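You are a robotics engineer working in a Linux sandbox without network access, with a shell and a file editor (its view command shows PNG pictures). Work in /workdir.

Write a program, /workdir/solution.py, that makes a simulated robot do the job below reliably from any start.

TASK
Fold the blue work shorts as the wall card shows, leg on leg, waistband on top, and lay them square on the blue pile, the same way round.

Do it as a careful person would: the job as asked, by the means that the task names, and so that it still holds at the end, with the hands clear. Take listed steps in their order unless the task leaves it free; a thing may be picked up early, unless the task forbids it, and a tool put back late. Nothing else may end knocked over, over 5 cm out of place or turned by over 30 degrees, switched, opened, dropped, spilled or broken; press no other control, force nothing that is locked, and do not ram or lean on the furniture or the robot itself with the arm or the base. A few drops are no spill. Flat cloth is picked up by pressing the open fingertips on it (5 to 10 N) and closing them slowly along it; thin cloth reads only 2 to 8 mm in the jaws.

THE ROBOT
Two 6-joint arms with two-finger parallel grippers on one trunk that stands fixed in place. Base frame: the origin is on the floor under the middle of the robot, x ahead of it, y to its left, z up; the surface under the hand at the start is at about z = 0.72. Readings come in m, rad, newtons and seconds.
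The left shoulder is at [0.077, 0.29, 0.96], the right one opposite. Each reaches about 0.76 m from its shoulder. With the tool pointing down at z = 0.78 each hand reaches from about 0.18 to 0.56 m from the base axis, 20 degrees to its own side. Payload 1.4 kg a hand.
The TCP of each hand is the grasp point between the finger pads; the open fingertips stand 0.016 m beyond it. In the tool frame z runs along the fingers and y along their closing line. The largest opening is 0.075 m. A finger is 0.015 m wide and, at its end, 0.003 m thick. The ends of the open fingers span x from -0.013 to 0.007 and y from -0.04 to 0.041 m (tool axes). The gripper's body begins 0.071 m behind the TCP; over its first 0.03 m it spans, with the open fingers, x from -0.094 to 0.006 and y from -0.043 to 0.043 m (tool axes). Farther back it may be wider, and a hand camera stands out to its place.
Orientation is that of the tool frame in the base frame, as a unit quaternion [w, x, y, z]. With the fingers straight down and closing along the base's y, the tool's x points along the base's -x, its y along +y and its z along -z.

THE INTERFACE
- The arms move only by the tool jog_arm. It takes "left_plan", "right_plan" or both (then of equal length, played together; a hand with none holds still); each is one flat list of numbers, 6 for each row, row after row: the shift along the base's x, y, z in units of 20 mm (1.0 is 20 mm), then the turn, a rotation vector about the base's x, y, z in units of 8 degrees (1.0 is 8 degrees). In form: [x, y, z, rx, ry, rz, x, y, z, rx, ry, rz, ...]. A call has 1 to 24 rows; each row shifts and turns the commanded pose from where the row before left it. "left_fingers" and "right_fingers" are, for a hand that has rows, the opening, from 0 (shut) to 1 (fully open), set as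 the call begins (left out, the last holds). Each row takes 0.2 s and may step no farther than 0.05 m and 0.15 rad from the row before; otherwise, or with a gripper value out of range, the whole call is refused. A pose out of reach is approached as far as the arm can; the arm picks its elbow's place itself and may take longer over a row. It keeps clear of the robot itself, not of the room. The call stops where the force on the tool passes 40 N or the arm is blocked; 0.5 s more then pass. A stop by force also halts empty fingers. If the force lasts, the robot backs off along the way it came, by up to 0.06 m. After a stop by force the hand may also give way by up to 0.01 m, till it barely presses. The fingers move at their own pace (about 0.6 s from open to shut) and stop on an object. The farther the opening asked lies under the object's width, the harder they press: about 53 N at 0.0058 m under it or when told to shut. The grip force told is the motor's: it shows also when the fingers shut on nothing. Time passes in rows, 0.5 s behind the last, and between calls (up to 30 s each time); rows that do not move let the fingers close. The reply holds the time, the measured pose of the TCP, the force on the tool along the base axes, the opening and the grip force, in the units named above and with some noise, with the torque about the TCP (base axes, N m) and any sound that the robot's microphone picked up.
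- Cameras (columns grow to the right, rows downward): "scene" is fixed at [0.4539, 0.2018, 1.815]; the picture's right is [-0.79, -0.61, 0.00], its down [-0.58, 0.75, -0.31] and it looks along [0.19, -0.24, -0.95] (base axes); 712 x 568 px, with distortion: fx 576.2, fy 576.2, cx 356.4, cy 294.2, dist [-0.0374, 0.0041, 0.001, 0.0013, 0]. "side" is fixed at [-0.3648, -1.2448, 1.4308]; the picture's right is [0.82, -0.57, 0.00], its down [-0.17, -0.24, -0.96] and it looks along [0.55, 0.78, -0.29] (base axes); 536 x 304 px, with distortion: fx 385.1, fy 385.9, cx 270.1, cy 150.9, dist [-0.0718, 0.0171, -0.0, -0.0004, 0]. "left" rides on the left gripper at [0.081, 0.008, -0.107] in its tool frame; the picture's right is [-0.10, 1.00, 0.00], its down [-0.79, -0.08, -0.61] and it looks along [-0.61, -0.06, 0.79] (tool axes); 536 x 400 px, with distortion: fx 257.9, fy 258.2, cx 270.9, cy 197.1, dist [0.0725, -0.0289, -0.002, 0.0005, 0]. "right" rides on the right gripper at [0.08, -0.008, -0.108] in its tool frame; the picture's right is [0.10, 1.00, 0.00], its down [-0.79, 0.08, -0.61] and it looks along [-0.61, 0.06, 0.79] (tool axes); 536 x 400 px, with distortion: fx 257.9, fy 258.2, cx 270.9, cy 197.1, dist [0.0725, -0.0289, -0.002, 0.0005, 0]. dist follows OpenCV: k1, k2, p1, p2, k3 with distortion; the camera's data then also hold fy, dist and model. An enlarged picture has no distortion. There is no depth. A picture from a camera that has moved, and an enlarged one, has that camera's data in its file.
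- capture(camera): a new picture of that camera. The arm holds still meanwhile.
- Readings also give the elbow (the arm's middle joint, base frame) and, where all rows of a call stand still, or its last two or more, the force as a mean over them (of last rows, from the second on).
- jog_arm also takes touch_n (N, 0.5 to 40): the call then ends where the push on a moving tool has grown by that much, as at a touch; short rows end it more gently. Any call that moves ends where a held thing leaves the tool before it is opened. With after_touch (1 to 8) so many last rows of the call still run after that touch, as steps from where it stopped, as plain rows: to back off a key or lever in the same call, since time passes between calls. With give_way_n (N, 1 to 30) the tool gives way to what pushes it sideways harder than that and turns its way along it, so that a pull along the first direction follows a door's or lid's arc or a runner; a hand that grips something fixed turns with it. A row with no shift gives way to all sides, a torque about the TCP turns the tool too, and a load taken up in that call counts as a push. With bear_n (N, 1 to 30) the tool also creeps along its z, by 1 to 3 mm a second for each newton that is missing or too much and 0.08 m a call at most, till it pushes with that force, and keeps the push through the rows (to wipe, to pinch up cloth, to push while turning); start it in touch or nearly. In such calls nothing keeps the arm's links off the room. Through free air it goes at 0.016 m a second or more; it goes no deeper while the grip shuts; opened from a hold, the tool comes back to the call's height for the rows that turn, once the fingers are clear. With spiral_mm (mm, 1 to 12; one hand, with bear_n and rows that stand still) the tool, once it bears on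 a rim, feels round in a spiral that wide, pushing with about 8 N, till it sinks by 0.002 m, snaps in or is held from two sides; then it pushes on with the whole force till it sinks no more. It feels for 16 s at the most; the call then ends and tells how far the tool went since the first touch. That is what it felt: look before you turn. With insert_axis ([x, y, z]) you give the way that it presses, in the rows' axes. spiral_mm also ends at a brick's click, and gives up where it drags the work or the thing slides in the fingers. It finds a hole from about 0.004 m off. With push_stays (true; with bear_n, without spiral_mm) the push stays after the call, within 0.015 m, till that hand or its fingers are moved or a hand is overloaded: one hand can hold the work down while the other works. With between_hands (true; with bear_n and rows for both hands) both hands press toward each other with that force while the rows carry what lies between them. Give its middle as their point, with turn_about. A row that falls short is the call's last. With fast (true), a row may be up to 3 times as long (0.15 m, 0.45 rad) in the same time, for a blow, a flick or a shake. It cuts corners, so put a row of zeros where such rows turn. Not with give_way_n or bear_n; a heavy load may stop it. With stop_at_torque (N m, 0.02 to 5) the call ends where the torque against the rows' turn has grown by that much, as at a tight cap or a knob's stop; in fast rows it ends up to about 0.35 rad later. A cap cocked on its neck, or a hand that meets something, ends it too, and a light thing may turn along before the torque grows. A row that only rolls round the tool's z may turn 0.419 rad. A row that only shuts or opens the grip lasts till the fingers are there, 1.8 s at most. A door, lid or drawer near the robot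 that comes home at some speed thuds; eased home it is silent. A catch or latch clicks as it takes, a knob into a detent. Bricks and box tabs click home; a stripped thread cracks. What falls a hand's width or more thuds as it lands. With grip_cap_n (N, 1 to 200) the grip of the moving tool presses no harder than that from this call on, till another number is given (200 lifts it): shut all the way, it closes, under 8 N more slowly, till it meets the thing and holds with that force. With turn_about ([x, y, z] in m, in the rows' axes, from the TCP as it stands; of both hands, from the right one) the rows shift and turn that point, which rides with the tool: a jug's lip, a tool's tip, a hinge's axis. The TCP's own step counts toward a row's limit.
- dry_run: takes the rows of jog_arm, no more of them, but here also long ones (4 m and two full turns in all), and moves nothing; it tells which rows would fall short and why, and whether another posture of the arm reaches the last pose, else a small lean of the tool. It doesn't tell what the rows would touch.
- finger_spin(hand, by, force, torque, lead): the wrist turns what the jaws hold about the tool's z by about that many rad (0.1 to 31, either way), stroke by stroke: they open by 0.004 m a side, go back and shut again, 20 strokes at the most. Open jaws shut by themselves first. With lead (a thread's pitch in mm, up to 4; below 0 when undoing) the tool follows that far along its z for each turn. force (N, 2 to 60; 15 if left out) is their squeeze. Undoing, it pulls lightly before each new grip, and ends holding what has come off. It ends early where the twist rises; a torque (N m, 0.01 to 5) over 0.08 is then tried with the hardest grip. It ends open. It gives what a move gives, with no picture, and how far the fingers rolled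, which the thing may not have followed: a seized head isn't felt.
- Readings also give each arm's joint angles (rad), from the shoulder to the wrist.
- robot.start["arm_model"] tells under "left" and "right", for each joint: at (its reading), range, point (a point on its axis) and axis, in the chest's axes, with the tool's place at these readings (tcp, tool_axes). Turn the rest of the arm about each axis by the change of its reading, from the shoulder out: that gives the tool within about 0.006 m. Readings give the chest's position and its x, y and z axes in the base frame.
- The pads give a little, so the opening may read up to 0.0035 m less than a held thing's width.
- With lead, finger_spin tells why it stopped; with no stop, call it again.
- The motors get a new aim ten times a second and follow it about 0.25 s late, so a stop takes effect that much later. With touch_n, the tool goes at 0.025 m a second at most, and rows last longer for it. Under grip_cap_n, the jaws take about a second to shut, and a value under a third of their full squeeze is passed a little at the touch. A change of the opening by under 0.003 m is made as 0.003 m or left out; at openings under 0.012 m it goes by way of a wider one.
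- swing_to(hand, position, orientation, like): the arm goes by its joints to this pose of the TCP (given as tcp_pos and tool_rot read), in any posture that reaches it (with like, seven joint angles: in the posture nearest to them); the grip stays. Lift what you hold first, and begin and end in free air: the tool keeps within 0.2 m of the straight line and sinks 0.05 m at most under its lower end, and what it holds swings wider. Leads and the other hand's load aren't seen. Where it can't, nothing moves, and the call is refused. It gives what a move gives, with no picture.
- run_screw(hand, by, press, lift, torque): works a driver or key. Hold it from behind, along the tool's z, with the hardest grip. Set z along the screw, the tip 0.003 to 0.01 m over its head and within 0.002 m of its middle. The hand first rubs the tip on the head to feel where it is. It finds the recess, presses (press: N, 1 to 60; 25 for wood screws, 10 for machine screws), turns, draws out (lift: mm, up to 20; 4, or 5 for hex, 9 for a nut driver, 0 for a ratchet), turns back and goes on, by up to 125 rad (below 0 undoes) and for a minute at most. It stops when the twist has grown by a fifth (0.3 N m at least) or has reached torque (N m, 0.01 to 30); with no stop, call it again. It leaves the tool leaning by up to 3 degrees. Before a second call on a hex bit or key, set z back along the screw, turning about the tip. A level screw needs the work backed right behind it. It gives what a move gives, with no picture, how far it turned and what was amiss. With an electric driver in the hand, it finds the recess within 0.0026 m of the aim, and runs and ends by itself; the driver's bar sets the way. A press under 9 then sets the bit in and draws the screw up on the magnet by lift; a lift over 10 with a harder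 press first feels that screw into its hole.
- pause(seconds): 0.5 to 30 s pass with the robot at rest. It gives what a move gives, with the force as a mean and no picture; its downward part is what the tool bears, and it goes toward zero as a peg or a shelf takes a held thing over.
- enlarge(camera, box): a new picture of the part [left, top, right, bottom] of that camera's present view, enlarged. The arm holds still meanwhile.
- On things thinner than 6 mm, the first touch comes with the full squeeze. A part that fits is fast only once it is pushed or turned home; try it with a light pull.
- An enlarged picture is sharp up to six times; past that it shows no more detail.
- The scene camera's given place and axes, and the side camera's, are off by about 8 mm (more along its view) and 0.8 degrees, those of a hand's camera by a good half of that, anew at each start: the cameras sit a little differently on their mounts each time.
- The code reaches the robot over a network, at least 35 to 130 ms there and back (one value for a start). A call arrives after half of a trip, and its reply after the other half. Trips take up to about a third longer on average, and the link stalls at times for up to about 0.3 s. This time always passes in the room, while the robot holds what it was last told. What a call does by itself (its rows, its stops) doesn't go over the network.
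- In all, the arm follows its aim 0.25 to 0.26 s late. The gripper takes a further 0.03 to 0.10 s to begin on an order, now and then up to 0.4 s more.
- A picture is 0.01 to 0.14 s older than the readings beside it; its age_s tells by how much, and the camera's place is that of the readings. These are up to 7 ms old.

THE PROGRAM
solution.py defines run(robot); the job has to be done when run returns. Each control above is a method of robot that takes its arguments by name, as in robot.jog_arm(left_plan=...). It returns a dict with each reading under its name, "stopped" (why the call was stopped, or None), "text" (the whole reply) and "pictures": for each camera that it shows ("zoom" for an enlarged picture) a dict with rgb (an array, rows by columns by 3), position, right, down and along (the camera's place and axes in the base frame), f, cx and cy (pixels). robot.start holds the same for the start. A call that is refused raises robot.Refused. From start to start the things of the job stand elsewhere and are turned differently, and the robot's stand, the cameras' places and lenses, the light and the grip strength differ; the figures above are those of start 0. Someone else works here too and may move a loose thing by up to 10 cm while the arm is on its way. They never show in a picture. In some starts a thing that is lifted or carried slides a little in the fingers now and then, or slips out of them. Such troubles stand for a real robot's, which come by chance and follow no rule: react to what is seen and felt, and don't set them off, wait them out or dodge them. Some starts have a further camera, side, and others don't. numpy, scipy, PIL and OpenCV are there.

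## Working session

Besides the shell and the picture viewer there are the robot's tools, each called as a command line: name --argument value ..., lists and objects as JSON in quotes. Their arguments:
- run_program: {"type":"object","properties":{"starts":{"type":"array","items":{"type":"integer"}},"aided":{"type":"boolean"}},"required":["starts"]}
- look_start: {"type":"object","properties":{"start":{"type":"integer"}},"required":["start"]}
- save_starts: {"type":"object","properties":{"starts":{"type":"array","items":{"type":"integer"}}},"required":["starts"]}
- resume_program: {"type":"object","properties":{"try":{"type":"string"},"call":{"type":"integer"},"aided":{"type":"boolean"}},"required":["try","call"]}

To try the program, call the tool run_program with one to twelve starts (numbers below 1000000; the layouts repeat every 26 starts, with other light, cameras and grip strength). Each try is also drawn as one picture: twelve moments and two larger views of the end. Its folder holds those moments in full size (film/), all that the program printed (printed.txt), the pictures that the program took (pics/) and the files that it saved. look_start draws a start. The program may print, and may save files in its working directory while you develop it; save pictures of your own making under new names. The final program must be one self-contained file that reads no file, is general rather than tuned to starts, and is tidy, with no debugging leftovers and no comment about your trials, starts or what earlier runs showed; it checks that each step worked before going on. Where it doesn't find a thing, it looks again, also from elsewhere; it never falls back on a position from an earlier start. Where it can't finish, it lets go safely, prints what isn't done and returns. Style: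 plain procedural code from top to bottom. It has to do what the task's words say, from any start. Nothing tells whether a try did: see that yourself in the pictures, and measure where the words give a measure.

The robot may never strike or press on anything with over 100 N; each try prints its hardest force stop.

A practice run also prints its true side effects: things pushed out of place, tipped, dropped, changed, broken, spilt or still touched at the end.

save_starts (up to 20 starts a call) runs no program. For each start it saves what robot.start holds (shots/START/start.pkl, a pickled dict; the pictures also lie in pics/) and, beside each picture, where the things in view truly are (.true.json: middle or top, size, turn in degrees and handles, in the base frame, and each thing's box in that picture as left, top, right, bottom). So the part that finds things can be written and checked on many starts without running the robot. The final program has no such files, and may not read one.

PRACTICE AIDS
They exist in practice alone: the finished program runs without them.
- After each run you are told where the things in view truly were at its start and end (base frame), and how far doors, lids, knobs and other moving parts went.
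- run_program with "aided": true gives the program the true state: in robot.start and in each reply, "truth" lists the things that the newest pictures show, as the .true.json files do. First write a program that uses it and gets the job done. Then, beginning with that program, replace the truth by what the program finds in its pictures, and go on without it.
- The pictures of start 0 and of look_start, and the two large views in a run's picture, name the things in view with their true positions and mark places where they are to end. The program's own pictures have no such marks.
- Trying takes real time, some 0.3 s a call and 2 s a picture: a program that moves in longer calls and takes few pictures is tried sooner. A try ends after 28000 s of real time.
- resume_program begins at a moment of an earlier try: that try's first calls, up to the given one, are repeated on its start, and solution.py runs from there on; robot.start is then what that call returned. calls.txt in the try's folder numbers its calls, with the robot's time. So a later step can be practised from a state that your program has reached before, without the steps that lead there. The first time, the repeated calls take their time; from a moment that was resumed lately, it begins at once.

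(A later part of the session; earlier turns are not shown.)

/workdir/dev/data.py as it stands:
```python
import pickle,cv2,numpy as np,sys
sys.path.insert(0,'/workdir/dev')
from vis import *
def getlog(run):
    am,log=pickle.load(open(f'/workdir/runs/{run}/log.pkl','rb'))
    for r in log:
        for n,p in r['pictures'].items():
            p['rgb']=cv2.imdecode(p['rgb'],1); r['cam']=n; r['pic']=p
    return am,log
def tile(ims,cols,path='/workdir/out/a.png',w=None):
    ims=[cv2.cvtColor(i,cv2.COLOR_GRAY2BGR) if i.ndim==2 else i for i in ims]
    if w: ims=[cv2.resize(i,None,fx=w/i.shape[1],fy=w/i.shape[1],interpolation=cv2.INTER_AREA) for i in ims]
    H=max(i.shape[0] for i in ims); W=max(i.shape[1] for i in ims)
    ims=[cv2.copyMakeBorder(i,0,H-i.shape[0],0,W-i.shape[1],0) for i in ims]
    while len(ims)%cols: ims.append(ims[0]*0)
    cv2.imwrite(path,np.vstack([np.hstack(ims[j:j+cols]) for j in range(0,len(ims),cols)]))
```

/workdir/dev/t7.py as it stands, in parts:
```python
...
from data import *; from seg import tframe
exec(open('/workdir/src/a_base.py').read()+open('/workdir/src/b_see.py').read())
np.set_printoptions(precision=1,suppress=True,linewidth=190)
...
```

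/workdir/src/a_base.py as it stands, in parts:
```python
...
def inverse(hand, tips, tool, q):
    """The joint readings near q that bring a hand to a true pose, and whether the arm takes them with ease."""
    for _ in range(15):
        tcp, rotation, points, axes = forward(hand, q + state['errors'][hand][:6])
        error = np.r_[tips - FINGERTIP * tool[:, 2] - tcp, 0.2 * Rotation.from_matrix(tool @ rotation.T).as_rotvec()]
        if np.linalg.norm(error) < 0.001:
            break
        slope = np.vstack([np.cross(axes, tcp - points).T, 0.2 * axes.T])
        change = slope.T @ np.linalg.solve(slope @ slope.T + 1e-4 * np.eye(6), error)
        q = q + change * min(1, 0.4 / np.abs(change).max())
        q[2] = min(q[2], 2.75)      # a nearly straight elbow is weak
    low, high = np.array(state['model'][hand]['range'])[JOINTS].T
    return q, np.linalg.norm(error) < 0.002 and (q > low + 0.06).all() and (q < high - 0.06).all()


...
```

```bash
cd /workdir && cat src/b_see.py
```

```text
# ---------------------------------------------------------------- seeing

def blueness(rgb, blur):
    smooth = cv2.GaussianBlur(rgb.astype(np.float32), (0, 0), blur) + 6
    return np.log(smooth[..., 2] / smooth[..., 0]), smooth.mean(2)


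def cloth_blueness(rgb):
    """How blue the cloth is to this camera, from a picture that shows cloth and table."""
    blue, light = blueness(rgb, 2)
    pale = np.median(blue[light > np.percentile(light, 80)])
    cloth = (blue > pale + 0.28) & (blue < pale + 0.58)
    return np.median(blue[cloth]) if cloth.mean() > 0.02 else None


def see(camera):
    """Take a picture.  Its view holds labels (1 cloth, -1 table, 0 other) and rays to the cloth's edges."""
    picture = state['robot'].capture(camera=camera)['pictures'][camera]
    if state['blue'].get(camera) is None:
        state['blue'][camera] = cloth_blueness(picture['rgb'])
    level = state['blue'][camera]
    view = {'camera': camera, 'joints': joints(camera) if camera in HANDS else None,
            'position': np.array(picture['position']),
            'axes': np.transpose([picture['right'], picture['down'], picture['along']]),
            'lens': np.array([[picture['f'], 0, picture['cx']], [0, picture.get('fy', picture['f']), picture['cy']], [0, 0, 1]]),
            'bend': np.array(picture.get('dist', [0] * 5), float),
            'labels': np.zeros(picture['rgb'].shape[:2], np.float32), 'rays': np.zeros((0, 3))}
    if level is None:
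        return view
    blue, light = blueness(picture['rgb'], 1.6)
    blue -= level
    cloth = cv2.morphologyEx(((blue > -0.12) & (blue < 0.2)).astype(np.uint8), cv2.MORPH_OPEN, np.ones((3, 3)))
    lit = light > (1.15 * np.median(light[cloth > 0]) if cloth.any() else 0)
    table = cv2.morphologyEx(((blue < -0.34) & (blue > -0.6) & lit).astype(np.uint8), cv2.MORPH_OPEN, np.ones((2, 2)))
    view['labels'] = cloth.astype(np.float32) - table
    between = (cv2.distanceTransform(1 - cloth, cv2.DIST_L2, 3) < 4) & (cv2.distanceTransform(1 - table, cv2.DIST_L2, 3) < 3.5)
    over = blueness(picture['rgb'], 1)[0] - (level - 0.29)
    edges = []
    for dy, dx in ((0, 1), (1, 0)):
        a, b = over[:over.shape[0] - dy, :over.shape[1] - dx], over[dy:, dx:]
        y, x = np.nonzero((a * b < 0) & between[:a.shape[0], :a.shape[1]])
        share = a[y, x] / (a[y, x] - b[y, x])
        edges.append(np.c_[x + share * dx, y + share * dy])
    edges = np.vstack(edges)
    if len(edges):
        edges = edges[np.unique(edges // 4, axis=0, return_index=True)[1]]
        flat = cv2.undistortPoints(edges[:, None].astype(float), view['lens'], view['bend'])[:, 0]
        rays = np.c_[flat, np.ones(len(flat))]
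        view['rays'] = rays[rays @ view['axes'][2] < -0.3 * np.linalg.norm(rays, axis=1)]
    return view


def viewpoint(view, errors):
    """The true position and axes of a view's camera.  Errors: six joint offsets, the mount's turn, its shift."""
    error = errors[view['camera']]
    position, axes = view['position'] + view['axes'] @ error[9:], view['axes'] @ turned(error[6:9])
    if view['joints'] is None:
        return position, axes
    rotation, shift = misreading(view['camera'], view['joints'], error[:6])
    return rotation @ position + shift, rotation @ axes


def sight_lines(views, errors):
    """Each edge ray as its spot at table height, its run for each metre of height, and that spot's likely error."""
    lines = []
    for view in views:
        position, axes = viewpoint(view, errors)
        rays, height = view['rays'] @ axes.T, position[2] - TABLE
        run = rays[:, :2] / np.minimum(rays[:, 2:], -0.05)
        blur = 0.0015 if view['joints'] is None else 0.005
        lines.append(np.c_[position[:2] - run * height, run, 0.001 + blur * height * (1 + (run ** 2).sum(1))])
    return np.vstack(lines)


def miss(lines, shape, place):
    """How far each sight line passes outside a shape at this place."""
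    return np.min([outside(outline, in_own(place, lines[:, :2] + height * lines[:, 2:4])) for outline, height in shape], 0)


def labels_at(views, spots, height):
    """What the views show at these spots: from 1 (cloth) to -1 (table); 0 where they don't tell."""
    total, count = 0, 0
    for view in views:
        position, axes = viewpoint(view, state['errors'])
        ahead = (np.c_[spots, np.full(len(spots), TABLE + height)] - position) @ axes
        flat = ahead[:, :2] / np.maximum(ahead[:, 2:], 1e-3)
        r2 = (flat ** 2).sum(1, keepdims=True)
        pixels = flat * (1 + view['bend'][0] * r2 + view['bend'][1] * r2 ** 2) @ view['lens'][:2, :2] + view['lens'][:2, 2]
        rows, columns = view['labels'].shape
        shown = (r2[:, 0] < 2) & (pixels >= 0).all(1) & (pixels <= (columns - 1, rows - 1)).all(1)
        x, y = np.where(shown[:, None], pixels, 0).round().astype(int).T
        label = view['labels'][y, x] * shown
        total, count = total + label, count + np.abs(label)
    return total / np.maximum(count, 1)


def within(points, part):
    if part is None:
        return np.ones(len(points), bool)
    return (points[:, 0] > part[0]) & (points[:, 0] < part[1]) & (points[:, 1] > part[2]) & (points[:, 1] < part[3])


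def search(views, shape, guess, shift, turn, part=None):
    """The place near the guess where most of the outline has cloth inside it and table outside."""
    points, normals = rim(shape[0][0])
    points, normals = points[within(points, part)], normals[within(points, part)]
    middle = points.mean(0)
    centre, cell = on_table(guess, middle), 0.005
    half = int((np.linalg.norm(points - middle, axis=1).max() + shift + 0.03) / cell) + 2
    grid = np.stack(np.meshgrid(*[np.arange(-half, half + 1)] * 2, indexing='ij'), -1).reshape(-1, 2)
    chart = labels_at(views, centre + cell * grid, np.mean([height for _, height in shape]))
    chart = cv2.GaussianBlur(chart.reshape(2 * half + 1, -1), (0, 0), 1).ravel()
    steps = grid[(np.abs(grid).max(1) <= shift / cell) & (grid % 2 == 0).all(1)]
    stride = np.array([2 * half + 1, 1])
    best = (-np.inf, guess)
    for change in np.arange(-(turn // 2), turn // 2 + 1) * 2.0:
        heading = guess[2] + change
        inner, outer = [(((points - middle + band * normals) @ spin(heading).T / cell).round().astype(int) + half) @ stride
                        for band in (-0.012, 0.012)]
        cells = (steps @ stride)[:, None]
        score = np.clip(np.minimum(chart[cells + inner], -chart[cells + outer]), -0.4, 1).mean(1)
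        score -= 0.03 * ((steps * cell / shift) ** 2).sum(1) + 0.03 * (change / turn) ** 2
        if score.max() > best[0]:
            best = score.max(), placed(middle, centre + cell * steps[score.argmax()], heading)
    return best[1]


def locate(views, shape, guess, shift=0.12, turn=16, part=None):
    """The place of a shape, or of a part (u from, u to, v from, v to) of it; None if the views don't show it."""
    place = search(views, shape, guess, shift, turn, part)
    points, normals = rim(shape[0][0])
    points, normals = points[within(points, part)], normals[within(points, part)]
    middle, height = points.mean(0), np.mean([height for _, height in shape])
    lines = sight_lines(views, state['errors'])
    for band, scale in ((0.02, 3), (0.01, 1)):
        spots = in_own(place, lines[:, :2] + height * lines[:, 2:4])
        near = lines[within(spots, part) & (np.abs(miss(lines, shape, place)) < band)]
        if len(near) < 10:
            return None
        centre, heading = on_table(place, middle), place[2]
        fit = least_squares(lambda x: np.r_[miss(near, shape, placed(middle, centre + x[:2] / 100, heading + x[2])) / near[:, 4], x / 2],
                            np.zeros(3), loss='cauchy', f_scale=scale, diff_step=1e-4)
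        place = placed(middle, centre + fit.x[:2] / 100, heading + fit.x[2])
    inner, outer = [labels_at(views, on_table(place, points + band * normals), height) for band in (-0.012, 0.012)]
    agrees, differs = np.mean((inner > 0.3) & (outer < -0.3)), np.mean(inner < -0.3)
    doubt = np.sqrt(np.diag(np.linalg.inv(fit.jac.T @ fit.jac)))
    state['fit'] = agrees, differs, doubt, len(near)
    return place if agrees > 0.25 and differs < 0.15 and doubt[:2].max() < 0.3 else None


def adjust(views, things, scales):
    """Fit the errors of arms and cameras, and the places of the things, to all these views together.

    things is a list of (shape, place).  Gives the new places and, for each view, the share of its edges that fit.
    """
    cameras = sorted({view['camera'] for view in views})
    likely = {camera: np.r_[[0.045] * 6, [0.008] * 3, [0.004] * 3] if camera in HANDS else
              np.r_[[0] * 6, [0.014] * 3, [0.012] * 3] for camera in cameras}
    thinned = [dict(view, rays=view['rays'][::len(view['rays']) // 150 + 1]) for view in views]

    def unpack(x):
        errors = {camera: x[12 * k:12 * k + 12] * likely[camera] for k, camera in enumerate(cameras)}
        return errors, [place + change * (0.03, 0.03, 3) for (_, place), change in zip(things, x[12 * len(cameras):].reshape(-1, 3))]

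    def misses(x, some):
        errors, places = unpack(x)
        lines = sight_lines(some, errors)
        return np.min([miss(lines, shape, place) for (shape, _), place in zip(things, places)], 0) / lines[:, 4]

    def costs(x, scale):
        errors, edges = unpack(x)[0], misses(x, thinned)
        # Joint offsets mostly turn the hand; they leave the TCP within some millimetres of its reading.
        drift = [forward(view['camera'], view['joints'] + errors[view['camera']][:6])[0] - forward(view['camera'], view['joints'])[0]
                 for view in views if view['joints'] is not None]
        return np.r_[0.3 * np.sign(edges) * np.sqrt(np.log1p((edges / scale) ** 2)), x, np.ravel(drift) / 0.004]

    x = np.r_[np.concatenate([state['errors'][camera] / np.maximum(likely[camera], 1e-9) for camera in cameras]), np.zeros(3 * len(things))]
    for scale in scales:
        x = least_squares(costs, x, args=(scale,), max_nfev=8, ftol=1e-3).x
    errors, places = unpack(x)
    state['errors'].update(errors)
    return places, [np.mean(np.abs(misses(x, [view])) < 1.5) if len(view['rays']) else 0 for view in thinned]
```

```bash
cd /workdir && cat src/c_steps.py && cat dev/mk.py dev/dbg.py dev/fake.py dev/k1.py
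```

```text
# ---------------------------------------------------------------- small actions

def look(cameras=('scene', 'left', 'right')):
    return [see(camera) for camera in cameras]


def overview():
    """Poses high over the table's near edge from which the hands' cameras see the work."""
    return {hand: pose((0.255, 0.26 * side), 0.33, -30 * side, (20, -25 * side))
            for hand, side in SIDE.items()}


def stand_back(hands=HANDS, fingers=1):
    clear = {hand: (np.r_[tips[:2], max(tips[2], TABLE + 0.12)], tool) for hand, (tips, tool) in aimed(hands).items()}
    move([clear, {hand: overview()[hand] for hand in hands}], fingers=fingers)
    take_stock(hands)


def hover(poses, fingers):
    """Bring the hands over these poses, from above."""
    if not move([raised(poses, 0.14), raised(poses, 0.07)], fingers=fingers):
        raise Trouble('the hands did not get over the cloth')


def approach(places, find, poses_at, fingers):
    """Hover over a thing and look again, until it is seen to lie where the hands are.  Gives its places."""
    for _ in range(4):
        hover(poses_at(places), fingers)
        seen = find(look(), places)
        if any(place is None for place in seen):
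            stand_back()
            seen = find(look(), places)
            if any(place is None for place in seen):
                raise Trouble('the shorts are not to be seen as they should lie')
        elif all(np.linalg.norm(poses_at(seen)[hand][0] - old[0]) < 0.025 for hand, old in poses_at(places).items()):
            return seen
        places = seen
    raise Trouble('the shorts do not lie still')


def press(poses, depth):
    """Set the fingertips on the cloth and bear on it by aiming this much deeper."""
    take_stock(poses)
    move([raised(poses, 0.03), raised(poses, -depth)], step=0.014)
    lacking = {hand: depth + 0.003 - (where(hand)[0][2] - state['aim'][hand][0][2]) for hand in poses}
    if max(abs(value) for value in lacking.values()) > 0.003:
        for hand in poses:
            tcp, tool = state['command'][hand]
            state['command'][hand] = tcp + np.clip(lacking[hand], -0.012, 0.012) * UP, tool
        move([aimed(poses)])


def pinch(poses, opening):
    """Press the open fingertips on the cloth and close them along it."""
    move([raised(poses, 0.05)], fingers=opening)
    press(poses, 0.010)
    move([aimed(poses)] * 2, fingers=0, grip_cap_n=50)


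def slide(way, depth):
    """Press shut fingers on the cloth at the first poses and take it along through the others."""
    press(way[0], depth)
    arrived = move([raised(poses, -depth) for poses in way[1:]], step=0.03)
    move([raised(aimed(way[0]), 0.07)], step=0.025)
    return arrived


# ---------------------------------------------------------------- the steps

RIGHT_HALF = (-0.1, 0.6, -0.4, -0.01)
INNER_LEG = (-0.1, 0.175, 0.0, 0.22)
CORNERS = {'left': (0.37, 0.6, 0.07, 0.4), 'right': (-0.1, 0.16, 0.2, 0.4)}
GRIPS = {'left': np.array([0.451, 0.2035]), 'right': np.array([0.035, 0.3215])}
LANDINGS = {'left': np.array([0.451, -0.187]), 'right': np.array([0.035, -0.312])}
RIDGE = np.array([0.203, -0.140])
HITCH = np.array([-0.128, 0.120])
TOW_LINE, TOW_LENGTH = 140, 0.24
PACKET = [(FOLDED_CUT, 0.005), (FOLDED_CUT, 0.018)]


def survey():
    """Find the shorts and the pile, and calibrate arms and cameras on them."""
    views = look(HANDS)
    move([overview()], fingers=1)
    views += look()
    shorts = search([views[2]], SPREAD, np.array([0.24, 0.0, 0.0]), 0.25, 24)
    for u, v, height, yaw, lean in ((0.08, 0.24, 0.29, -90, 18), (0.2, 0.18, 0.24, -90, 25), (0.22, 0.18, 0.09, -90, 15),
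                                    (0.09, 0.20, 0.13, 0, 0)):
        spots = {hand: np.clip(on_table(shorts, (u, v * side)), (0.3, -0.34), (0.47, 0.34)) for hand, side in SIDE.items()}
        move([{hand: pose(spots[hand], height, yaw * side, (lean, 0)) for hand, side in SIDE.items()}])
        views += look(HANDS)
    (shorts,), _ = adjust(views, [(SPREAD, shorts)], (8, 3))
    pile = np.r_[on_table(shorts, (0.2, 0.55)), shorts[2]]
    move([{'left': pose((0.26, pile[1] - 0.1), 0.31, 35, (18, 30)), 'right': watch_pose(pile)}])
    views += look()
    move([{'left': pose((0.29, pile[1] - 0.15), 0.31, 80, (20, 25))}])
    views += look(['left'])
    pile = locate(views[-4:], PILE, pile, 0.2, 30)
    if pile is None:
        raise Trouble('the pile was not found')
    (shorts, pile), fits = adjust(views, [(SPREAD, shorts), (PILE, pile)], (2, 0.7))
    state['home'], state['pile'] = shorts, pile
    stand_back()


def watch_pose(pile):
    """Where the right hand's camera sees the pile and the table before it."""
    return pose((0.38, min(0.08, pile[1] - 0.48)), 0.31, 75, (28, 65))


def turn_shorts(shorts):
    """Give the spread shorts a quarter turn, so that their left side lies toward the robot."""
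    home = state['home']
    goal = on_table(home, CROTCH)
    goal += np.clip((0.5, -0.04) - goal, (0.04, -0.03), (0.07, 0.02))
    grips = {'left': (0.37, 0.18), 'right': (0.07, -np.clip(0.66 - goal[0], 0.11, 0.2))}

    def poses_at(places, s=0):
        crotch = on_table(places[0], CROTCH)
        spot = crotch + (goal - crotch) * s ** 3 + (0, 0.035 * np.sin(np.pi * s))
        place = placed(CROTCH, spot, places[0][2] + (home[2] + 94 - places[0][2]) * s)
        return {hand: pose(on_table(place, grips[hand]), 0, yaw) for hand, yaw in (('left', -85), ('right', 70))}

    places = approach([shorts], lambda views, old: [locate(views, SPREAD, old[0])], poses_at, 0)
    slide([poses_at(places, s) for s in np.linspace(0, 1, 13)], 0.010)
    stand_back()
    return placed(CROTCH, goal, home[2] + 88)


def bring_leg(body):
    """Draw the left leg, which lags in the turn, into line, and push its corner in to where a hand can pinch it."""
    nearest = max(0.235, state['home'][0] + 0.01)
    views = look()
    body = locate(views, SPREAD, body, part=RIGHT_HALF)
    if body is None:
        raise Trouble('the turned shorts were not found')
    crotch = on_table(body, CROTCH)
    leg = locate(views, SPREAD, placed(CROTCH, crotch, body[2] - 25), 0.04, 34, INNER_LEG)
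    if leg is None:
        raise Trouble('the left leg was not found')
    if leg[2] < body[2] - 6:
        grip = next(((0.04, v) for v in np.arange(0.22, 0.08, -0.01) if on_table(leg, (0.04, v))[0] > nearest + 0.01), (0.04, 0.08))
        root = on_table(leg, CROTCH)
        way = [{'left': pose(on_table(body, (0.41, 0.08)), 0, -70),
                'right': pose(on_table(placed(CROTCH, root + (crotch - root) * s, leg[2] + (body[2] + 3 - leg[2]) * s), grip), 0, 88)}
               for s in np.linspace(0, 1, 6)]
        hover(way[0], 0)
        slide(way, 0.010)
        stand_back()
        views = look()
    corner = locate(views, SPREAD, body, 0.05, 14, INNER_LEG)
    if corner is None:
        corner = body
    for _ in range(3):
        push = nearest - on_table(corner, HEM_CORNER)[0]
        if push < 0.005:
            break
        grip = next(((0.05, v) for v in np.arange(0.27, 0.1, -0.01) if on_table(corner, (0.05, v))[0] > nearest - 0.015), (0.05, 0.1))
        spot = on_table(corner, grip)
        way = [{'right': pose(spot + shift, 0, 88, (6, 180))} for shift in ((0, 0), (push + 0.025, 0.1 * push))]
        hover(way[0], 0)
        slide(way, 0.010)
        stand_back()
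        views = look()
        corner = locate(views, SPREAD, placed(grip, spot + (push + 0.01, 0), corner[2] + 8), 0.06, 24, CORNERS['right'])
        if corner is None:
            raise Trouble('the corner of the left leg was not found')
    return body, corner


def fold_leg_on_leg(body, corner):
    """Take the left side by waistband and hem, draw the shorts near, and lay the left half on the right."""
    def find(views, places):
        return [locate(views, SPREAD, place, 0.06, 14, CORNERS[hand]) for hand, place in zip(HANDS, places)]

    def poses_at(places):
        return {'left': pose(on_table(places[0], GRIPS['left']), 0, places[0][2] - 180),
                'right': pose(on_table(places[1], GRIPS['right']), 0, np.clip(places[1][2], 75, 100))}

    places = approach([body, corner], find, poses_at, 0.6)
    pinch(poses_at(places), 0.6)
    waist = state['aim']['left'][0][:2]
    span = np.linalg.norm(GRIPS['left'] - GRIPS['right'])
    back = max(0.225, state['home'][0] - 0.06)

    def held(x_left, z_left, lean_left, x_right, z_right, lean_right, sideways):
        y = waist[1] - np.sqrt(span ** 2 - (z_left - z_right) ** 2 - (x_left - x_right) ** 2)
        return {'left': pose((x_left, waist[1]), z_left, -90, (lean_left, 0)),
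                'right': pose((x_right, y), z_right, 90, (sideways, 90), (lean_right, 0))}

    x = state['aim']['right'][0][0]
    move([held(waist[0] + 0.01, 0.03, -10, x + 0.015, 0.04, -10, 0), held(waist[0], 0.10, -20, x + 0.01, 0.18, -20, 10),
          held(back + 0.03, 0.16, -10, back + 0.01, 0.27, 5, 20), held(back + 0.02, 0.22, 0, back - 0.01, 0.36, 25, 25)], step=0.03)
    guess = placed(CROTCH, np.array([back + 0.1, waist[1] - 0.26]), 96)
    lower = locate(look(), SPREAD, guess, part=(-0.1, 0.6, -0.4, -0.08))
    if lower is None:
        raise Trouble('the right half was not found')

    def over(places, share, z_left, z_right, lean_left, lean_right, sideways):
        spots = {hand: on_table(place, LANDINGS[hand] * (1, share)) for hand, place in zip(HANDS, places)}
        return {'left': pose(spots['left'], z_left, places[0][2] - 180, (lean_left, 0)),
                'right': pose(spots['right'], z_right, places[1][2], (sideways, 90), (lean_right, 0))}

    places = [lower, lower]
    move([over(places, 0, 0.17, 0.29, -10, 10, 20), over(places, 0.5, 0.11, 0.18, -20, 10, 10),
          over(places, 0.85, 0.05, 0.065, -25, 0, 3)], step=0.03)
    views = look()
    for k, hand in enumerate(HANDS):
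        u_from, u_to, v_from, v_to = CORNERS[hand]
        seen = locate(views, SPREAD, lower, 0.03, 6, (u_from, u_to, -v_to, -v_from))
        places[k] = lower if seen is None else seen
    take_stock(HANDS)
    move([over(places, 1, 0.016, 0.016, -25, 0, 0)], step=0.015)
    move([{hand: (tips + (0.005, 0, 0), tool) for hand, (tips, tool) in aimed(HANDS).items()}], fingers=0.25)
    move([{hand: (tips + (0.015, 0, 0.05), tool) for hand, (tips, tool) in aimed(HANDS).items()}], step=0.015)
    stand_back()
    strip = locate(look(), STRIP, lower, 0.05, 10)
    if strip is None:
        raise Trouble('the legs do not lie on each other')
    return strip


def run(robot):
    begin(robot)
    survey()
    body = turn_shorts(state['home'])
    body, corner = bring_leg(body)
    strip = fold_leg_on_leg(body, corner)


def begin(robot):
    state.update(robot=robot, reply=robot.start, model=robot.start['arm_model'], chest=np.array(robot.start['chest position']),
                 errors={camera: np.zeros(12) for camera in ('scene',) + HANDS}, blue={}, aim={}, command={},
                 home=np.zeros(3))
    take_stock(HANDS)
import sys,glob,pickle,base64,os
# mk.py final | dev [entry.py] [RUN:CALL ...]
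core=''.join(open(f).read() for f in sorted(glob.glob('/workdir/src/*.py')))
a=sys.argv[1:]
if a[0]=='final': out=core
else:
    out=core+open('/workdir/dev/dbg.py').read(); res=[]
    for x in a[1:]:
        if x.endswith('.py'): out+='\n'+open(x).read()
        else:
            run,n=x.split(':'); L=pickle.load(open(f'/workdir/runs/{run}/log.pkl','rb')); res.append((int(n),)+L['states'][int(n)])
    if res: out+='\nRESUME='+repr(base64.b64encode(pickle.dumps(res)))+'\n'
open('/workdir/solution.py','w').write(out); compile(out,'s','exec')


# ======== development harness ========
import pickle, copy, base64, traceback, sys
np.set_printoptions(precision=3, suppress=True, linewidth=200)
LOG={'pics':[], 'states':{}, 'n':0, 'truth':None}
OUT=open('log.txt','w')
def say(*a): print(*a,file=OUT); OUT.flush()
def snapshot(): return copy.deepcopy({k:v for k,v in state.items() if k not in('robot','reply')})
class Proxy:
    def __init__(s,r): s.r=r; s.start=r.start; s.Refused=r.Refused
    def __getattr__(s,name):
        f=getattr(s.r,name)
        def call(**kw):
            r=f(**kw); LOG['n']+=1
            if name!='capture': LOG['last']={k:v for k,v in r.items() if k not in('pictures','truth')}
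            LOG['states'][LOG['n']]=(snapshot(),LOG.get('last'),LOG.get('frame'))
            if name=='capture':
                c=kw['camera']; p=dict(r['pictures'][c]); p['rgb']=cv2.imencode('.png',p['rgb'])[1]
                LOG['pics'].append(dict(n=LOG['n'],cam=c,pic=p,reply={k:v for k,v in state['reply'].items() if 'joint' in k},truth=r.get('truth')))
                for t in r.get('truth') or []:
                    if 'own_corners' in t: LOG['truth']=t
                    if 'folded' in t['name'] and abs(t['centre'][2]-0.744)<0.003: LOG['pile']=np.r_[t['centre'][:2],t['yaw']+90]
            return r
        return call
_move=move
def move(way,*a,**kw):
    ok=_move(way,*a,**kw); r=state['reply']; who=sys._getframe(1).f_code.co_name
    for h in way[0]:
        p,R=where(h); g,Gm=state['aim'][h] if ok else way[-1][h]
        say(f"#{LOG['n']} {who:12s} t={r['t']:.1f} {h[0]} p={p} e={((p-g)*1000).round()} r={np.degrees(Rotation.from_matrix(R@Gm.T).as_rotvec()).round()} z={R[:,2].round(2)} F={r[h+'_wrist_force']} w={r[h+'_width']}")
    extra=[l for l in r['text'].split('\n') if not l.startswith(('t:','left_','right_','chest','left joints','right joints','stops so far'))]
    if extra or not ok: say('   >>',ok,extra); print('#',LOG['n'],who,ok,extra)
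    return ok
_locate=locate
def locate(views,shape,guess,*a,**kw):
    state['fit']=None; r=_locate(views,shape,guess,*a,**kw); f=state.pop('fit')
    say(f"#{LOG['n']} locate {sys._getframe(1).f_code.co_name} {[v['camera'][0] for v in views]} guess {guess} -> {r}", '' if f is None else 'agree %.2f differ %.2f doubt %s n %d'%f)
    return r
def tplace(c,own):
    c=np.array(c)[:,:2]; own=np.array(own); a=c-c.mean(0); b=own-own.mean(0)
    th=np.degrees(np.arctan2((b[:,0]*a[:,1]-b[:,1]*a[:,0]).sum(),(a*b).sum())); return placed(own.mean(0),c.mean(0),th)
OWN=np.array([[0,.317],[0,-.317],[.479,-.196],[.479,.196]])
def tcorners():
    "true corners B,B',A',A in the program's frame"
    c=np.array(LOG['truth']['own_corners']); return np.c_[on_table(LOG['frame'],c[:,:2]),c[:,2]]
def tshow(tag=''):
    t=LOG['truth']
    if t and LOG.get('frame') is not None: say(f"#{LOG['n']} TRUTH {tag}",tcorners().round(3).tolist(),'top',t['top_z'],'centre',on_table(LOG['frame'],t['centre'][:2]),'open',t.get('lies_open'))
_look=look
def look(*a,**kw):
    LOG['truth']=None; v=_look(*a,**kw); tshow(sys._getframe(1).f_code.co_name); return v
_survey=survey
def survey():
    _survey(); ts=[t for p in LOG['pics'] for t in p['truth'] or [] if 'own_corners' in t]
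    say('survey',state['home'],state['pile'])
    for c in state['errors']: say('   ',c,np.degrees(state['errors'][c][:9]).round(1),(state['errors'][c][9:]*1e3).round(1))
    if ts:
        S=tplace(ts[-1]['own_corners'],OWN); d=state['home'][2]-S[2]; LOG['frame']=placed(S[:2],state['home'][:2],d)
        P=LOG['pile']; msg=f"shorts err {(state['home']-S)*[1e3,1e3,1]} pile err in frame {(state['pile']-np.r_[on_table(LOG['frame'],P[:2]),P[2]+d])*[1e3,1e3,1]}"
        say(msg); print(msg)
_run=run
def run(robot):
    robot=Proxy(robot)
    try:
        if 'RESUME' in globals():
            near=[x for x in pickle.loads(base64.b64decode(RESUME))]
            first=robot.start if 'left_tcp_pos' in robot.start else robot.r.pause(seconds=0.5)
            n,st,last,fr=min(near,key=lambda x:np.abs(np.array(x[2]['left_joint angles']+x[2]['right_joint angles'])-(first['left_joint angles']+first['right_joint angles'])).sum())
            state.update(st,robot=robot,reply=first); LOG.update(n=n+(first is not robot.start),frame=fr,last=last); entry()
        elif 'entry' in globals(): begin(robot); entry()
        else: _run(robot)
    except Exception: traceback.print_exc(file=sys.stdout); say(traceback.format_exc())
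    finally: pickle.dump(LOG,open('log.pkl','wb'))
"offline kinematic stand-in: reach and clearances"
import sys,glob,pickle; sys.path.insert(0,'/workdir/dev')
exec(''.join(open(f).read() for f in sorted(glob.glob('/workdir/src/*.py'))))
np.set_printoptions(precision=3,suppress=True,linewidth=200)
ST=pickle.load(open('/workdir/shots/8/start.pkl','rb'))
VERB=False
def cloud(h,q):
    p,R,pts,ax=forward(h,q); out=[]
    def seg(a,b,r,n=5): out.extend(np.r_[a+(b-a)*t,r] for t in np.linspace(0,1,n))
    seg(pts[1],pts[2],.035); seg(pts[2],pts[3],.035,7); seg(pts[3],pts[4],.035,3); seg(pts[4],pts[5],.03,2)
    T=lambda x,y,z: p+R@[x,y,z]
    seg(pts[5],T(-.044,0,-.09),.03,3)
    for y in(-.025,.025): seg(T(-.076,y,-.088),T(-.012,y,-.088),.018,3)
    seg(T(-.02,0,-.11),T(.08,0,-.107),.008,4); seg(T(.085,0,-.11),T(.085,0,-.11),.016,1)
    seg(T(0,0,.01),T(-.025,0,-.06),.006,3)
    return np.array(out)
class Fake:
    def __init__(s,hem,c):
        s.start=dict(ST); s.hem,s.c=hem,c; s.q={h:np.array(ST[h+'_joint angles'])[JOINTS] for h in HANDS}; s.cmd={}; s.t=0; s.worst={}
    def jog_arm(s,**kw):
        hs=[h for h in HANDS if h+'_plan' in kw]; n=len(kw[hs[0]+'_plan'])//6; w={}
        for k in range(n):
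            for h in hs:
                p,R=s.cmd.get(h) or as_read(h); r=np.array(kw[h+'_plan'][6*k:6*k+6]); p,R=p+0.02*r[:3],turned(np.radians(8*r[3:]))@R; s.cmd[h]=p,R
                for i in range(2): s.q[h]=inverse(h,p+.016*R[:,2],R,s.q[h])[0]
                s.q[h]=np.clip(s.q[h],*np.array(state['model'][h]['range'])[JOINTS].T); a,b=forward(h,s.q[h])[:2]; e=np.linalg.norm(a-p)+0.2*Rotation.from_matrix(b@R.T).magnitude()
                lo,hi=np.array(state['model'][h]['range'])[JOINTS].T; hi=hi.copy(); hi[2]=2.9
                m=np.minimum(s.q[h]-lo,hi-s.q[h])
                def note(key,v,lim):
                    if v<lim and v<w.get(key,(9,))[0]: w[key]=(round(v,3),k)
                note(h[0]+'.reach',-e,-0.003); note(h[0]+'.J%d'%(m.argmin()+1),m.min(),0.02)
                C=cloud(h,s.q[h]); G=C[5:]
                d=np.linalg.norm(np.maximum(np.c_[G[:,0]-.165,np.abs(G[:,1])-.41,G[:,2]-.89],0),axis=1)-G[:,3]; note(h[0]+'.plat',d.min(),0.015)
                note(h[0]+'.table',(C[:-3,2]-C[:-3,3]-.72).min(),0.012)
                note(h[0]+'.far',(s.hem+.575-C[:,0]-C[:,3]).min(),0.02)
                note(h[0]+'.lwall',(s.c+.735-C[:,1]-C[:,3]).min(),0.02)
                d=np.linalg.norm(np.maximum(np.c_[s.hem+.24-C[:,0],C[:,1]-(s.c-.33)],0),axis=1)-C[:,3]; note(h[0]+'.shelf',d.min(),0.02)
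            A,B=cloud('left',s.q['left']),cloud('right',s.q['right'])
            note('arms',(np.linalg.norm(A[:,None,:3]-B[:,:3],axis=2)-A[:,None,3]-B[:,3]).min(),0.06)
        s.t+=n*0.2+0.5
        f=sys._getframe(2); names=[]
        while f and len(names)<2: names.append(f'{f.f_code.co_name}:{f.f_lineno}'); f=f.f_back
        if VERB: print('      ',names,*[(h[0],forward(h,s.q[h])[0].round(2),forward(h,s.q[h])[1][:,2].round(2)) for h in hs])
        if w: print('   ',*names,f'n={n}',{k:(float(a),b) for k,(a,b) in w.items()})
        r=dict(stopped=None)
        for h in HANDS:
            p,R=forward(h,s.q[h])[:2]; p=p.copy(); p[2]+=max(0,.723-(p+.016*R[:,2])[2]); qq=np.zeros(7); qq[JOINTS]=s.q[h]; x,y,z,ww=Rotation.from_matrix(R).as_quat()
            r.update({h+'_tcp_pos':p,h+'_tool_rot':[ww,x,y,z],h+'_joint angles':qq,h+'_width':0.006})
        return r
CASES=[(0.177,-0.025,0.21,0.555,7),(0.18,0.085,0.2,0.52,6),(0.18,-0.15,0.14,0.5,-10),(0.311,0.085,0.27,0.56,4),(0.311,-0.15,0.2,0.57,8)]
def setup(case):
    hem,c,pu,pv,pa=case; print('case',case); f=Fake(hem,c); begin(f); state['home']=np.array([hem,c,0.]); state['pile']=np.array([hem+pu,c+pv,pa]); return f
def see(camera): return {'camera':camera}
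exec(open('/workdir/dev/fake.py').read())
for case in CASES:
    f=setup(case)
    search=lambda *a,**k: state['home']; locate=lambda v,sh,g,*a,**k: g; adjust=lambda v,t,s: ([p for _,p in t],[])
    survey(); b=turn_shorts(state['home']); b,c=bring_leg(b); fold_leg_on_leg(b,c)
```

```bash
cd /workdir && cat dev/e12.py && cat dev/lib0.py && cat dev/view.py && ls runs
```

```text
def run(robot):
    init(robot)
    H,th=V(0.351,-0.218),98.5
    M0=W(H,th,0.2,-0.14); M1=V(0.43,0.09); T=-3
    def at(s,z):
        M=M0+(M1-M0)*s; a=th+(T-th)*s
        return {'left':poke('left',M+rot2(a)@[0.17,0.05,z]),'right':poke('right',M+rot2(a)@[-0.13,-0.04,z])}
    go(at(0,0.05),tag='above',fingers={'left':0,'right':0})
    go(at(0,-0.006),tag='press',step=0.014)
    curve([at(s,-0.006) for s in np.linspace(0,1,13)[1:]],tag='turn')
    rel(LR,[0,0,0.06])
    go({'left':tip(V(0.36,0.36,0.85),ori(80)),'right':tip(V(0.33,-0.22,0.85),ori(70))},tag='aside',fingers={'left':1,'right':1})
    H,th=sframe()
    def P(M,a,z,l,w=0.105,s=20):
        return {'left':tip(M+rot2(a)@[0,w,z],lean(ori(a+90,-5),l,a)),'right':tip(M+rot2(a)@[0,-w,z],lean(ori(a+90,s),l,a))}
    M=W(H,th,0.203,-0.137)
    go(P(M,th,0.09,0),tag='over')
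    pinch(P(M,th,0,0),opening=1,press=0.010)
    E=V(0.33,0.15); a=-20
    Q=lambda s,z,l: P(E+rot2(a)@[s,0,0],a,z,l)
    curve([P(M+[0.01,0,0],th,0.10,8),P(V(0.48,0.08),-5,0.21,30),Q(0.24,0.32,52),Q(0.32,0.32,60)],tag='lift')
    snap('scene','left','right'); zoom()
    curve([Q(0.33,0.29,60),Q(0.26,0.255,55),Q(0.235,0.21,50),Q(0.15,0.16,40)],tag='lay')
    snap('scene'); zoom()
    curve([Q(0.07,0.09,35),Q(0,0.03,30)],tag='lay')
    snap('scene','left','right')
    hold('right',1,fingers={'right':0.6},tag='open')
    curve([{'right':Q(-0.03,0.05,20)['right']},{'right':Q(-0.03,0.13,5)['right']},{'right':tip(V(0.28,-0.30,0.93),ori(20))}],tag='away')
    truth(); zoom()
    L=lambda x,y,z,a,l: {'left':tip(V(x,y,ZT+z),lean(ori(a+90,-5),l,a))}
    curve([L(0.43,0.28,0.075,-25,25),L(0.47,0.38,0.075,-30,25)],tag='drag')
    truth(); snap('left'); zoom()
    curve([L(0.46,0.47,0.065,-25,25),L(0.39,0.56,0.06,-10,22)],tag='drag')
    truth(); snap('left'); zoom()
    curve([L(0.275,0.612,0.055,4,15)],tag='drag')
    hold('left',1,fingers={'left':0.6},tag='open')
    curve([L(0.26,0.612,0.13,4,0)],tag='away')
    go({'left':tip(V(0.30,0.2,0.95),ori(20))},tag='aside')
    truth(); zoom()
import numpy as np, cv2, time
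from scipy.spatial.transform import Rotation as Rot
np.set_printoptions(precision=3, suppress=True, linewidth=200)
DOWN = np.diag([-1., 1, -1])
G = {}
J = [0,1,3,4,5,6]
BASE = {'left': np.array([0.06,0.3]), 'right': np.array([0.06,-0.3])}
ZT = 0.72
def rv(v): return Rot.from_rotvec(v).as_matrix()
def rod(a,t):
    K=np.array([[0,-a[2],a[1]],[a[2],0,-a[0]],[-a[1],a[0],0]])
    return np.eye(3)+np.sin(t)*K+(1-np.cos(t))*K@K
def fk(h,q):
    m=G['am'][h]; R=np.eye(3); t=np.array([0,0,0.96]); pts=[];ax=[]
    for k,j in enumerate(J):
        a=np.array(m['axis'][j]);a=a/np.linalg.norm(a); p=np.array(m['point'][j])
        pts.append(R@p+t); ax.append(R@a)
        Rj=rod(a,q[k]-m['at'][j])
        t=t+R@(p-Rj@p); R=R@Rj
    return R@np.array(m['tcp'])+t, R@np.array(m['tool_axes']).T, np.array(pts), np.array(ax)
def ik(h,P,T,q0=None,it=50):
    m=G['am'][h]; lo,hi=np.array(m['range'])[J].T
    hi=hi.copy(); hi[2]=2.75
    q=np.array(m['at'])[J] if q0 is None else np.array(q0)
    for i in range(it):
        p,R,pts,ax=fk(h,q)
        e=np.r_[P-p,0.2*Rot.from_matrix(T@R.T).as_rotvec()]
        if np.linalg.norm(e)<3e-4: break
        Jm=np.vstack([np.cross(ax,p-pts).T,0.2*ax.T])
        dq=Jm.T@np.linalg.solve(Jm@Jm.T+1e-4*np.eye(6),e)
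        dq*=min(1,0.4/np.abs(dq).max())
        q=np.clip(q+dq,lo,hi)
    return q,np.linalg.norm(e)
def ori(yaw, tilt=0, tdir=None):
    tdir = yaw if tdir is None else tdir
    a = np.array([np.sin(np.radians(tdir)), -np.cos(np.radians(tdir)), 0])
    return rv(a*np.radians(tilt)) @ rv([0, 0, np.radians(yaw)]) @ DOWN
def tip(p,R):
    "pose whose fingertip end lies at p"
    return np.array(p)-0.016*R[:,2], R
def meas(h, r=None):
    r = r or G['r']; w, x, y, z = r[h+'_tool_rot']
    return np.array(r[h+'_tcp_pos']), Rot.from_quat([x, y, z, w]).as_matrix()
def init(robot):
    G['robot'] = robot; G['r'] = robot.start
    if 'arm_model' in robot.start: G['am']=robot.start['arm_model']
    else: G['am']=AM0
    if 'left_tcp_pos' not in robot.start: G['r']=robot.pause(seconds=0.5)
    G['cmd'] = {h: meas(h) for h in ('left', 'right')}
def show(tag, hs):
    r = G['r']
    for h in hs:
        p, R = meas(h); c, C = G['cmd'][h]
        print(f"{tag:8s} t={r['t']:.1f} {h[0]} p={p} e={((p-c)*1000).round()} r={np.degrees(Rot.from_matrix(R@C.T).as_rotvec()).round()} F={r[h+'_wrist_force']} w={r[h+'_width']}")
    extra=[l for l in r['text'].split('\n') if not l.startswith(('t:','left_','right_','chest','left joints','right joints'))]
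    if r['stopped']: extra.append('STOP '+str(r['stopped']))
    for h in hs:
        if np.linalg.norm(meas(h)[0]-G['cmd'][h][0])>0.035: print('FULL',{k:v for k,v in r.items() if k not in('pictures','truth')}); extra.append('short'); break
    if extra: print('   >>',extra)
    return extra
def path(paths, fingers={}, tag='', **kw):
    n = len(next(iter(paths.values())))
    for h,ps in paths.items():
        q=np.array(G['r'][h+'_joint angles'])[J]
        for k,(p,R) in enumerate(ps):
            q,e=ik(h,p,R,q)
            if e>0.002: print('   !! unreachable',tag,h,k,p,round(e,3),q); break
    for a in range(0, n, 24):
        args = dict(kw)
        for h, ps in paths.items():
            rows = []; p0, R0 = G['cmd'][h]
            for p, R in ps[a:a+24]:
                rows += list((p-p0)/0.02) + list(np.degrees(Rot.from_matrix(R@R0.T).as_rotvec())/8)
                p0, R0 = p, R
            args[h+'_plan'] = [float(x) for x in rows]; G['cmd'][h] = (np.array(p0), R0)
            if h in fingers: args[h+'_fingers'] = fingers[h]
        G['r'] = G['robot'].jog_arm(**args)
        ex=show(tag, paths)
        if G['r']['stopped'] or any('short' in x for x in ex):
            for h in paths: G['cmd'][h]=meas(h)
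            break
    return G['r']
def go(goals, step=0.04, fingers={}, tag='', n=1, **kw):
    for h, (p, R) in goals.items():
        p0, R0 = G['cmd'][h]
        n = max(n, int(np.ceil(np.linalg.norm(np.array(p)-p0)/step)), int(np.ceil(Rot.from_matrix(R@R0.T).magnitude()/0.14)))
    paths = {}
    for h, (p, R) in goals.items():
        p0, R0 = G['cmd'][h]; w = Rot.from_matrix(R@R0.T).as_rotvec()
        paths[h] = [(p0+(np.array(p)-p0)*k/n, rv(w*k/n)@R0) for k in range(1, n+1)]
    return path(paths, fingers, tag, **kw)
def rel(hs, d, **kw):
    hs = [hs] if isinstance(hs,str) else hs
    return go({h: (G['cmd'][h][0]+np.array(d), G['cmd'][h][1]) for h in hs}, **kw)
def snap(*cams):
    for c in cams: G['robot'].capture(camera=c)
LR=['left','right']
PARK={'left':([0.22,0.45,1.0],ori(20)),'right':([0.2,-0.36,1.0],ori(0))}
def truth():
    r=G['robot'].capture(camera='scene')
    for t in r.get('truth',[]):
        if 'own_corners' in t: print({k:v for k,v in t.items() if k not in('corners','box')})
    return r.get('truth')
def rot2(a): return rv([0,0,np.radians(a)])
AM0={'left': {'at': [0.53407, 0.26686, 0.0, 1.43745, 1.43745, 1.56713, 0.53145], 'range': [[-2.58309, 3.01942], [-1.53589, 2.05949], [0.0, 0.0], [0.03491, 3.05433], [-1.53589, 1.53589], [0.03491, 3.10669], [-2.05949, 2.05949]], 'point': [[0.06, 0.3, -0.0409], [0.0772, 0.2898, 0.0], [0.0772, 0.2898, 0.0], [0.1371, 0.2544, 0.2547], [0.353, 0.1267, 0.2815], [0.387, 0.1066, 0.2075], [0.3529, 0.1266, 0.1722]], 'axis': [[0.0, 0.0, -1.0], [0.5091, 0.8607, 0.0], [0.0, 0.0, 0.0], [0.5091, 0.8607, 0.0], [0.5091, 0.8607, 0.0], [0.8607, -0.5091, -0.0002], [0.002, 0.0031, 1.0]], 'slides': [False, False, False, False, False, False, False], 'tcp': [0.3087, 0.1263, 0.0413], 'tool_axes': [[-1.0, 0.0027, 0.002], [0.0027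, 1.0, -0.0031], [-0.002, -0.0031, -1.0]]}, 'right': {'at': [0.41574, 0.43808, 0.0, 1.47707, 1.22522, 1.56713, 0.41277], 'range': [[-2.58309, 3.01942], [-1.53589, 2.05949], [0.0, 0.0], [0.03491, 3.05433], [-1.53589, 1.53589], [0.03491, 3.10669], [-2.05949, 2.05949]], 'point': [[0.06, -0.3, -0.0409], [0.0783, -0.2919, 0.0], [0.0783, -0.2919, 0.0], [0.1807, -0.2467, 0.2391], [0.4102, -0.1453, 0.2128], [0.4465, -0.1294, 0.1389], [0.4103, -0.1452, 0.1035]], 'axis': [[0.0, 0.0, 1.0], [-0.4039, 0.9148, 0.0], [0.0, 0.0, 0.0], [-0.4039, 0.9148, 0.0], [-0.4039, 0.9148, 0.0], [-0.9148, -0.4039, -0.0012], [-0.0005, 0.0039, -1.0]], 'slides': [False, False, False, False, False, False, False], 'tcp': [0.3663, -0.1448, -0.0275], 'tool_axes': [[-1.0, -0.0029, 0.0004], [-0.0029, 1.0, 0.0039], [-0.0005, 0.0039, -1.0]]}}
def polar(h,p):
    d=np.array(p[:2])-BASE[h]; return np.hypot(*d), np.degrees(np.arctan2(d[1],d[0]))
def poke(h,p):
    r,az=polar(h,p)
    return tip(p,ori(az,np.clip((r-0.44)/0.0042,0,42)))
def frame(tr):
    t=[t for t in tr if 'own_corners' in t][0]; c=np.array(t['own_corners'])
    d=c[3]-c[2]; th=np.degrees(np.arctan2(-d[0],d[1]))
    w=(c[2]+c[3])/2; H=w-rot2(th)@[0.479,0,0]; H[2]=ZT
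    return H,th
def W(H,th,u,v,z=0): return H+rot2(th)@[u,v,z]
def hold(hs,n,**kw): return rel(hs,[0,0,0],n=n,**kw)
def corners():
    return np.array([t for t in truth() if 'own_corners' in t][0]['own_corners'])
def V(x,y,z=ZT): return np.array([x,y,z])
def zoom(box=(100,100,400,300),cam='side'): G['robot'].enlarge(camera=cam, box=list(box))
def pinch(poses,opening=0.7,press=0.012):
    hs=list(poses); up=np.array([0,0,1.])
    go({h:(p+0.04*up,R) for h,(p,R) in poses.items()},tag='above',fingers={h:opening for h in hs})
    go({h:(p-press*up,R) for h,(p,R) in poses.items()},step=0.013,tag='press')
    hold(hs,2,fingers={h:0 for h in hs},grip_cap_n=50,tag='close')
def curve(way,step=0.03,**kw):
    "way: list of dicts hand->pose; one smooth call through them"
    hs=list(way[0]); cur={h:G['cmd'][h] for h in hs}; ps={h:[] for h in hs}
    for g in way:
        n=max(max(int(np.ceil(np.linalg.norm(g[h][0]-cur[h][0])/step)),int(np.ceil(Rot.from_matrix(g[h][1]@cur[h][1].T).magnitude()/0.13)),1) for h in hs)
        for h in hs:
            p0,R0=cur[h]; p,R=g[h]; w=Rot.from_matrix(R@R0.T).as_rotvec()
            ps[h]+=[(p0+(p-p0)*k/n,rv(w*k/n)@R0) for k in range(1,n+1)]
        cur=g
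    return path(ps,**kw)
def sframe():
    "strip frame from the lower half's corners"
    B,B2,A2,A=corners()
    e=B2-A2; th=np.degrees(np.arctan2(e[1],e[0]))+75.9+90
    th=(th+180)%360-180
    H=A2-rot2(th)@[0.479,-0.196,0]; H[2]=ZT
    print('frame',H,th)
    return H,th
def lean(R,a,d=0):
    "swing the fingers toward azimuth d by a degrees"
    return rv(np.radians(a)*np.array([np.sin(np.radians(d)),-np.cos(np.radians(d)),0]))@R
import sys,glob; sys.path.insert(0,'/workdir/dev')
from data import *
# view.py RUN[_startS] cam(s|l|r|L|R) n1,n2|last|all cols [x0 x1 y0 y1 res]   (lower case: top-down, upper case: raw)
ims=[]; a=sys.argv[1:]
b=list(map(float,a[4:9])) if len(a)>4 else [0.1,0.9,-0.5,0.8,0.003]
for run in sorted(glob.glob(f'/workdir/runs/{a[0]}*') if '_' not in a[0] else [f'/workdir/runs/{x}' for x in a[0].split(',')],key=lambda s:int(s.split('start')[1].split('_')[0])):
    L=pickle.load(open(run+'/log.pkl','rb'))
    ps=[p for p in L['pics'] if p['cam'][0] in a[1].lower()]
    if a[2].startswith('last'): ps=ps[-int(a[2][4:] or 1):]
    elif '-' in a[2]: lo,hi=map(int,a[2].split('-')); ps=[p for p in ps if lo<=p['n']<=hi]
    elif a[2]!='all': ps=[p for p in ps if p['n'] in map(int,a[2].split(','))]
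    for p in ps:
        c=dict(p['pic']); c['rgb']=cv2.imdecode(c['rgb'],1); g=190/np.percentile(c['rgb'],90)
        if p['cam'][0] in a[1]: o=ortho(c,z=0.727,x=b[:2],y=b[2:4],res=b[4],gain=g)
        else: o=cv2.convertScaleAbs(c['rgb'][:,:,::-1],alpha=g); w=1850//int(a[3]); o=cv2.resize(o,None,fx=w/o.shape[1],fy=w/o.shape[1],interpolation=cv2.INTER_AREA)
        o=np.ascontiguousarray(o); cv2.putText(o,run.split('start')[1]+' #%d'%p['n']+p['cam'][0],(3,16),0,0.55,(0,0,255),2); ims.append(o)
tile(ims,int(a[3]))
002_start0
003_start8
004_start8
005_start8
006_start8
007_start8
008_start8
009_start8
010_start8
011_start8
012_start8
013_start8
014_start8
015_start8
016_start8
017_start0
017_start1
017_start17
017_start5
018_start0
018_start15
018_start19
018_start5
```

View /workdir/start0/pics/000_scene.png

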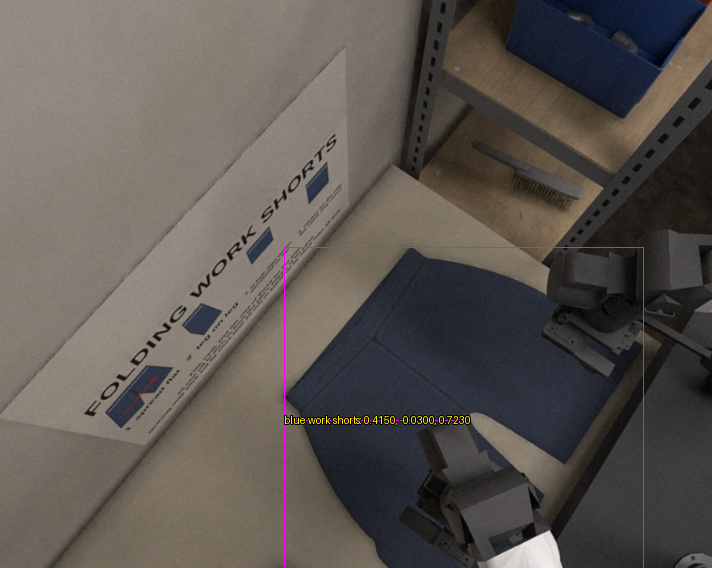

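```bash
cd /workdir && python3 - <<'E'
s=open('src/a_base.py').read()
s=s.replace("        q[2] = min(q[2], 2.75)      # a nearly straight elbow is weak\n","        q[2] = max(q[2], 0.5)\n")
s=s.replace("""    return q, np.linalg.norm(error) < 0.002 and (q > low + 0.06).all() and (q < high - 0.06).all()""","""    low[2] = 0.65               # a straighter elbow is weak
    return q, np.linalg.norm(error) < 0.002 and (q > low + 0.06).all() and (q < high - 0.06).all()""")
open('src/a_base.py','w').write(s)
E
time python3 dev/k1.py
```

```text
case (0.177, -0.025, 0.21, 0.555, 7)
case (0.18, 0.085, 0.2, 0.52, 6)
    stand_back:429 turn_shorts:540 n=13 {'r.shelf': (0.018, 5)}
    stand_back:429 fold_leg_on_leg:630 n=14 {'r.shelf': (-0.004, 6)}
case (0.18, -0.15, 0.14, 0.5, -10)
    fold_leg_on_leg:606 <module>:5 n=19 {'r.reach': (-0.346, 18), 'r.J4': (0.0, 17)}
    fold_leg_on_leg:619 <module>:5 n=23 {'r.reach': (-0.874, 18), 'r.J4': (0.0, 0), 'r.J6': (0.0, 4), 'r.plat': (-0.015, 17)}
    fold_leg_on_leg:627 <module>:5 n=13 {'r.reach': (-0.499, 11), 'r.J4': (0.0, 0), 'r.table': (-0.025, 0)}
    fold_leg_on_leg:628 <module>:5 n=1 {'r.reach': (-0.387, 0)}
    fold_leg_on_leg:629 <module>:5 n=4 {'r.reach': (-0.392, 0)}
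    stand_back:429 fold_leg_on_leg:630 n=17 {'r.reach': (-0.851, 8), 'r.J4': (0.0, 7)}
case (0.311, 0.085, 0.27, 0.56, 4)
case (0.311, -0.15, 0.2, 0.57, 8)
real	0m13.347s
user	0m13.381s
sys	0m0.096s
```

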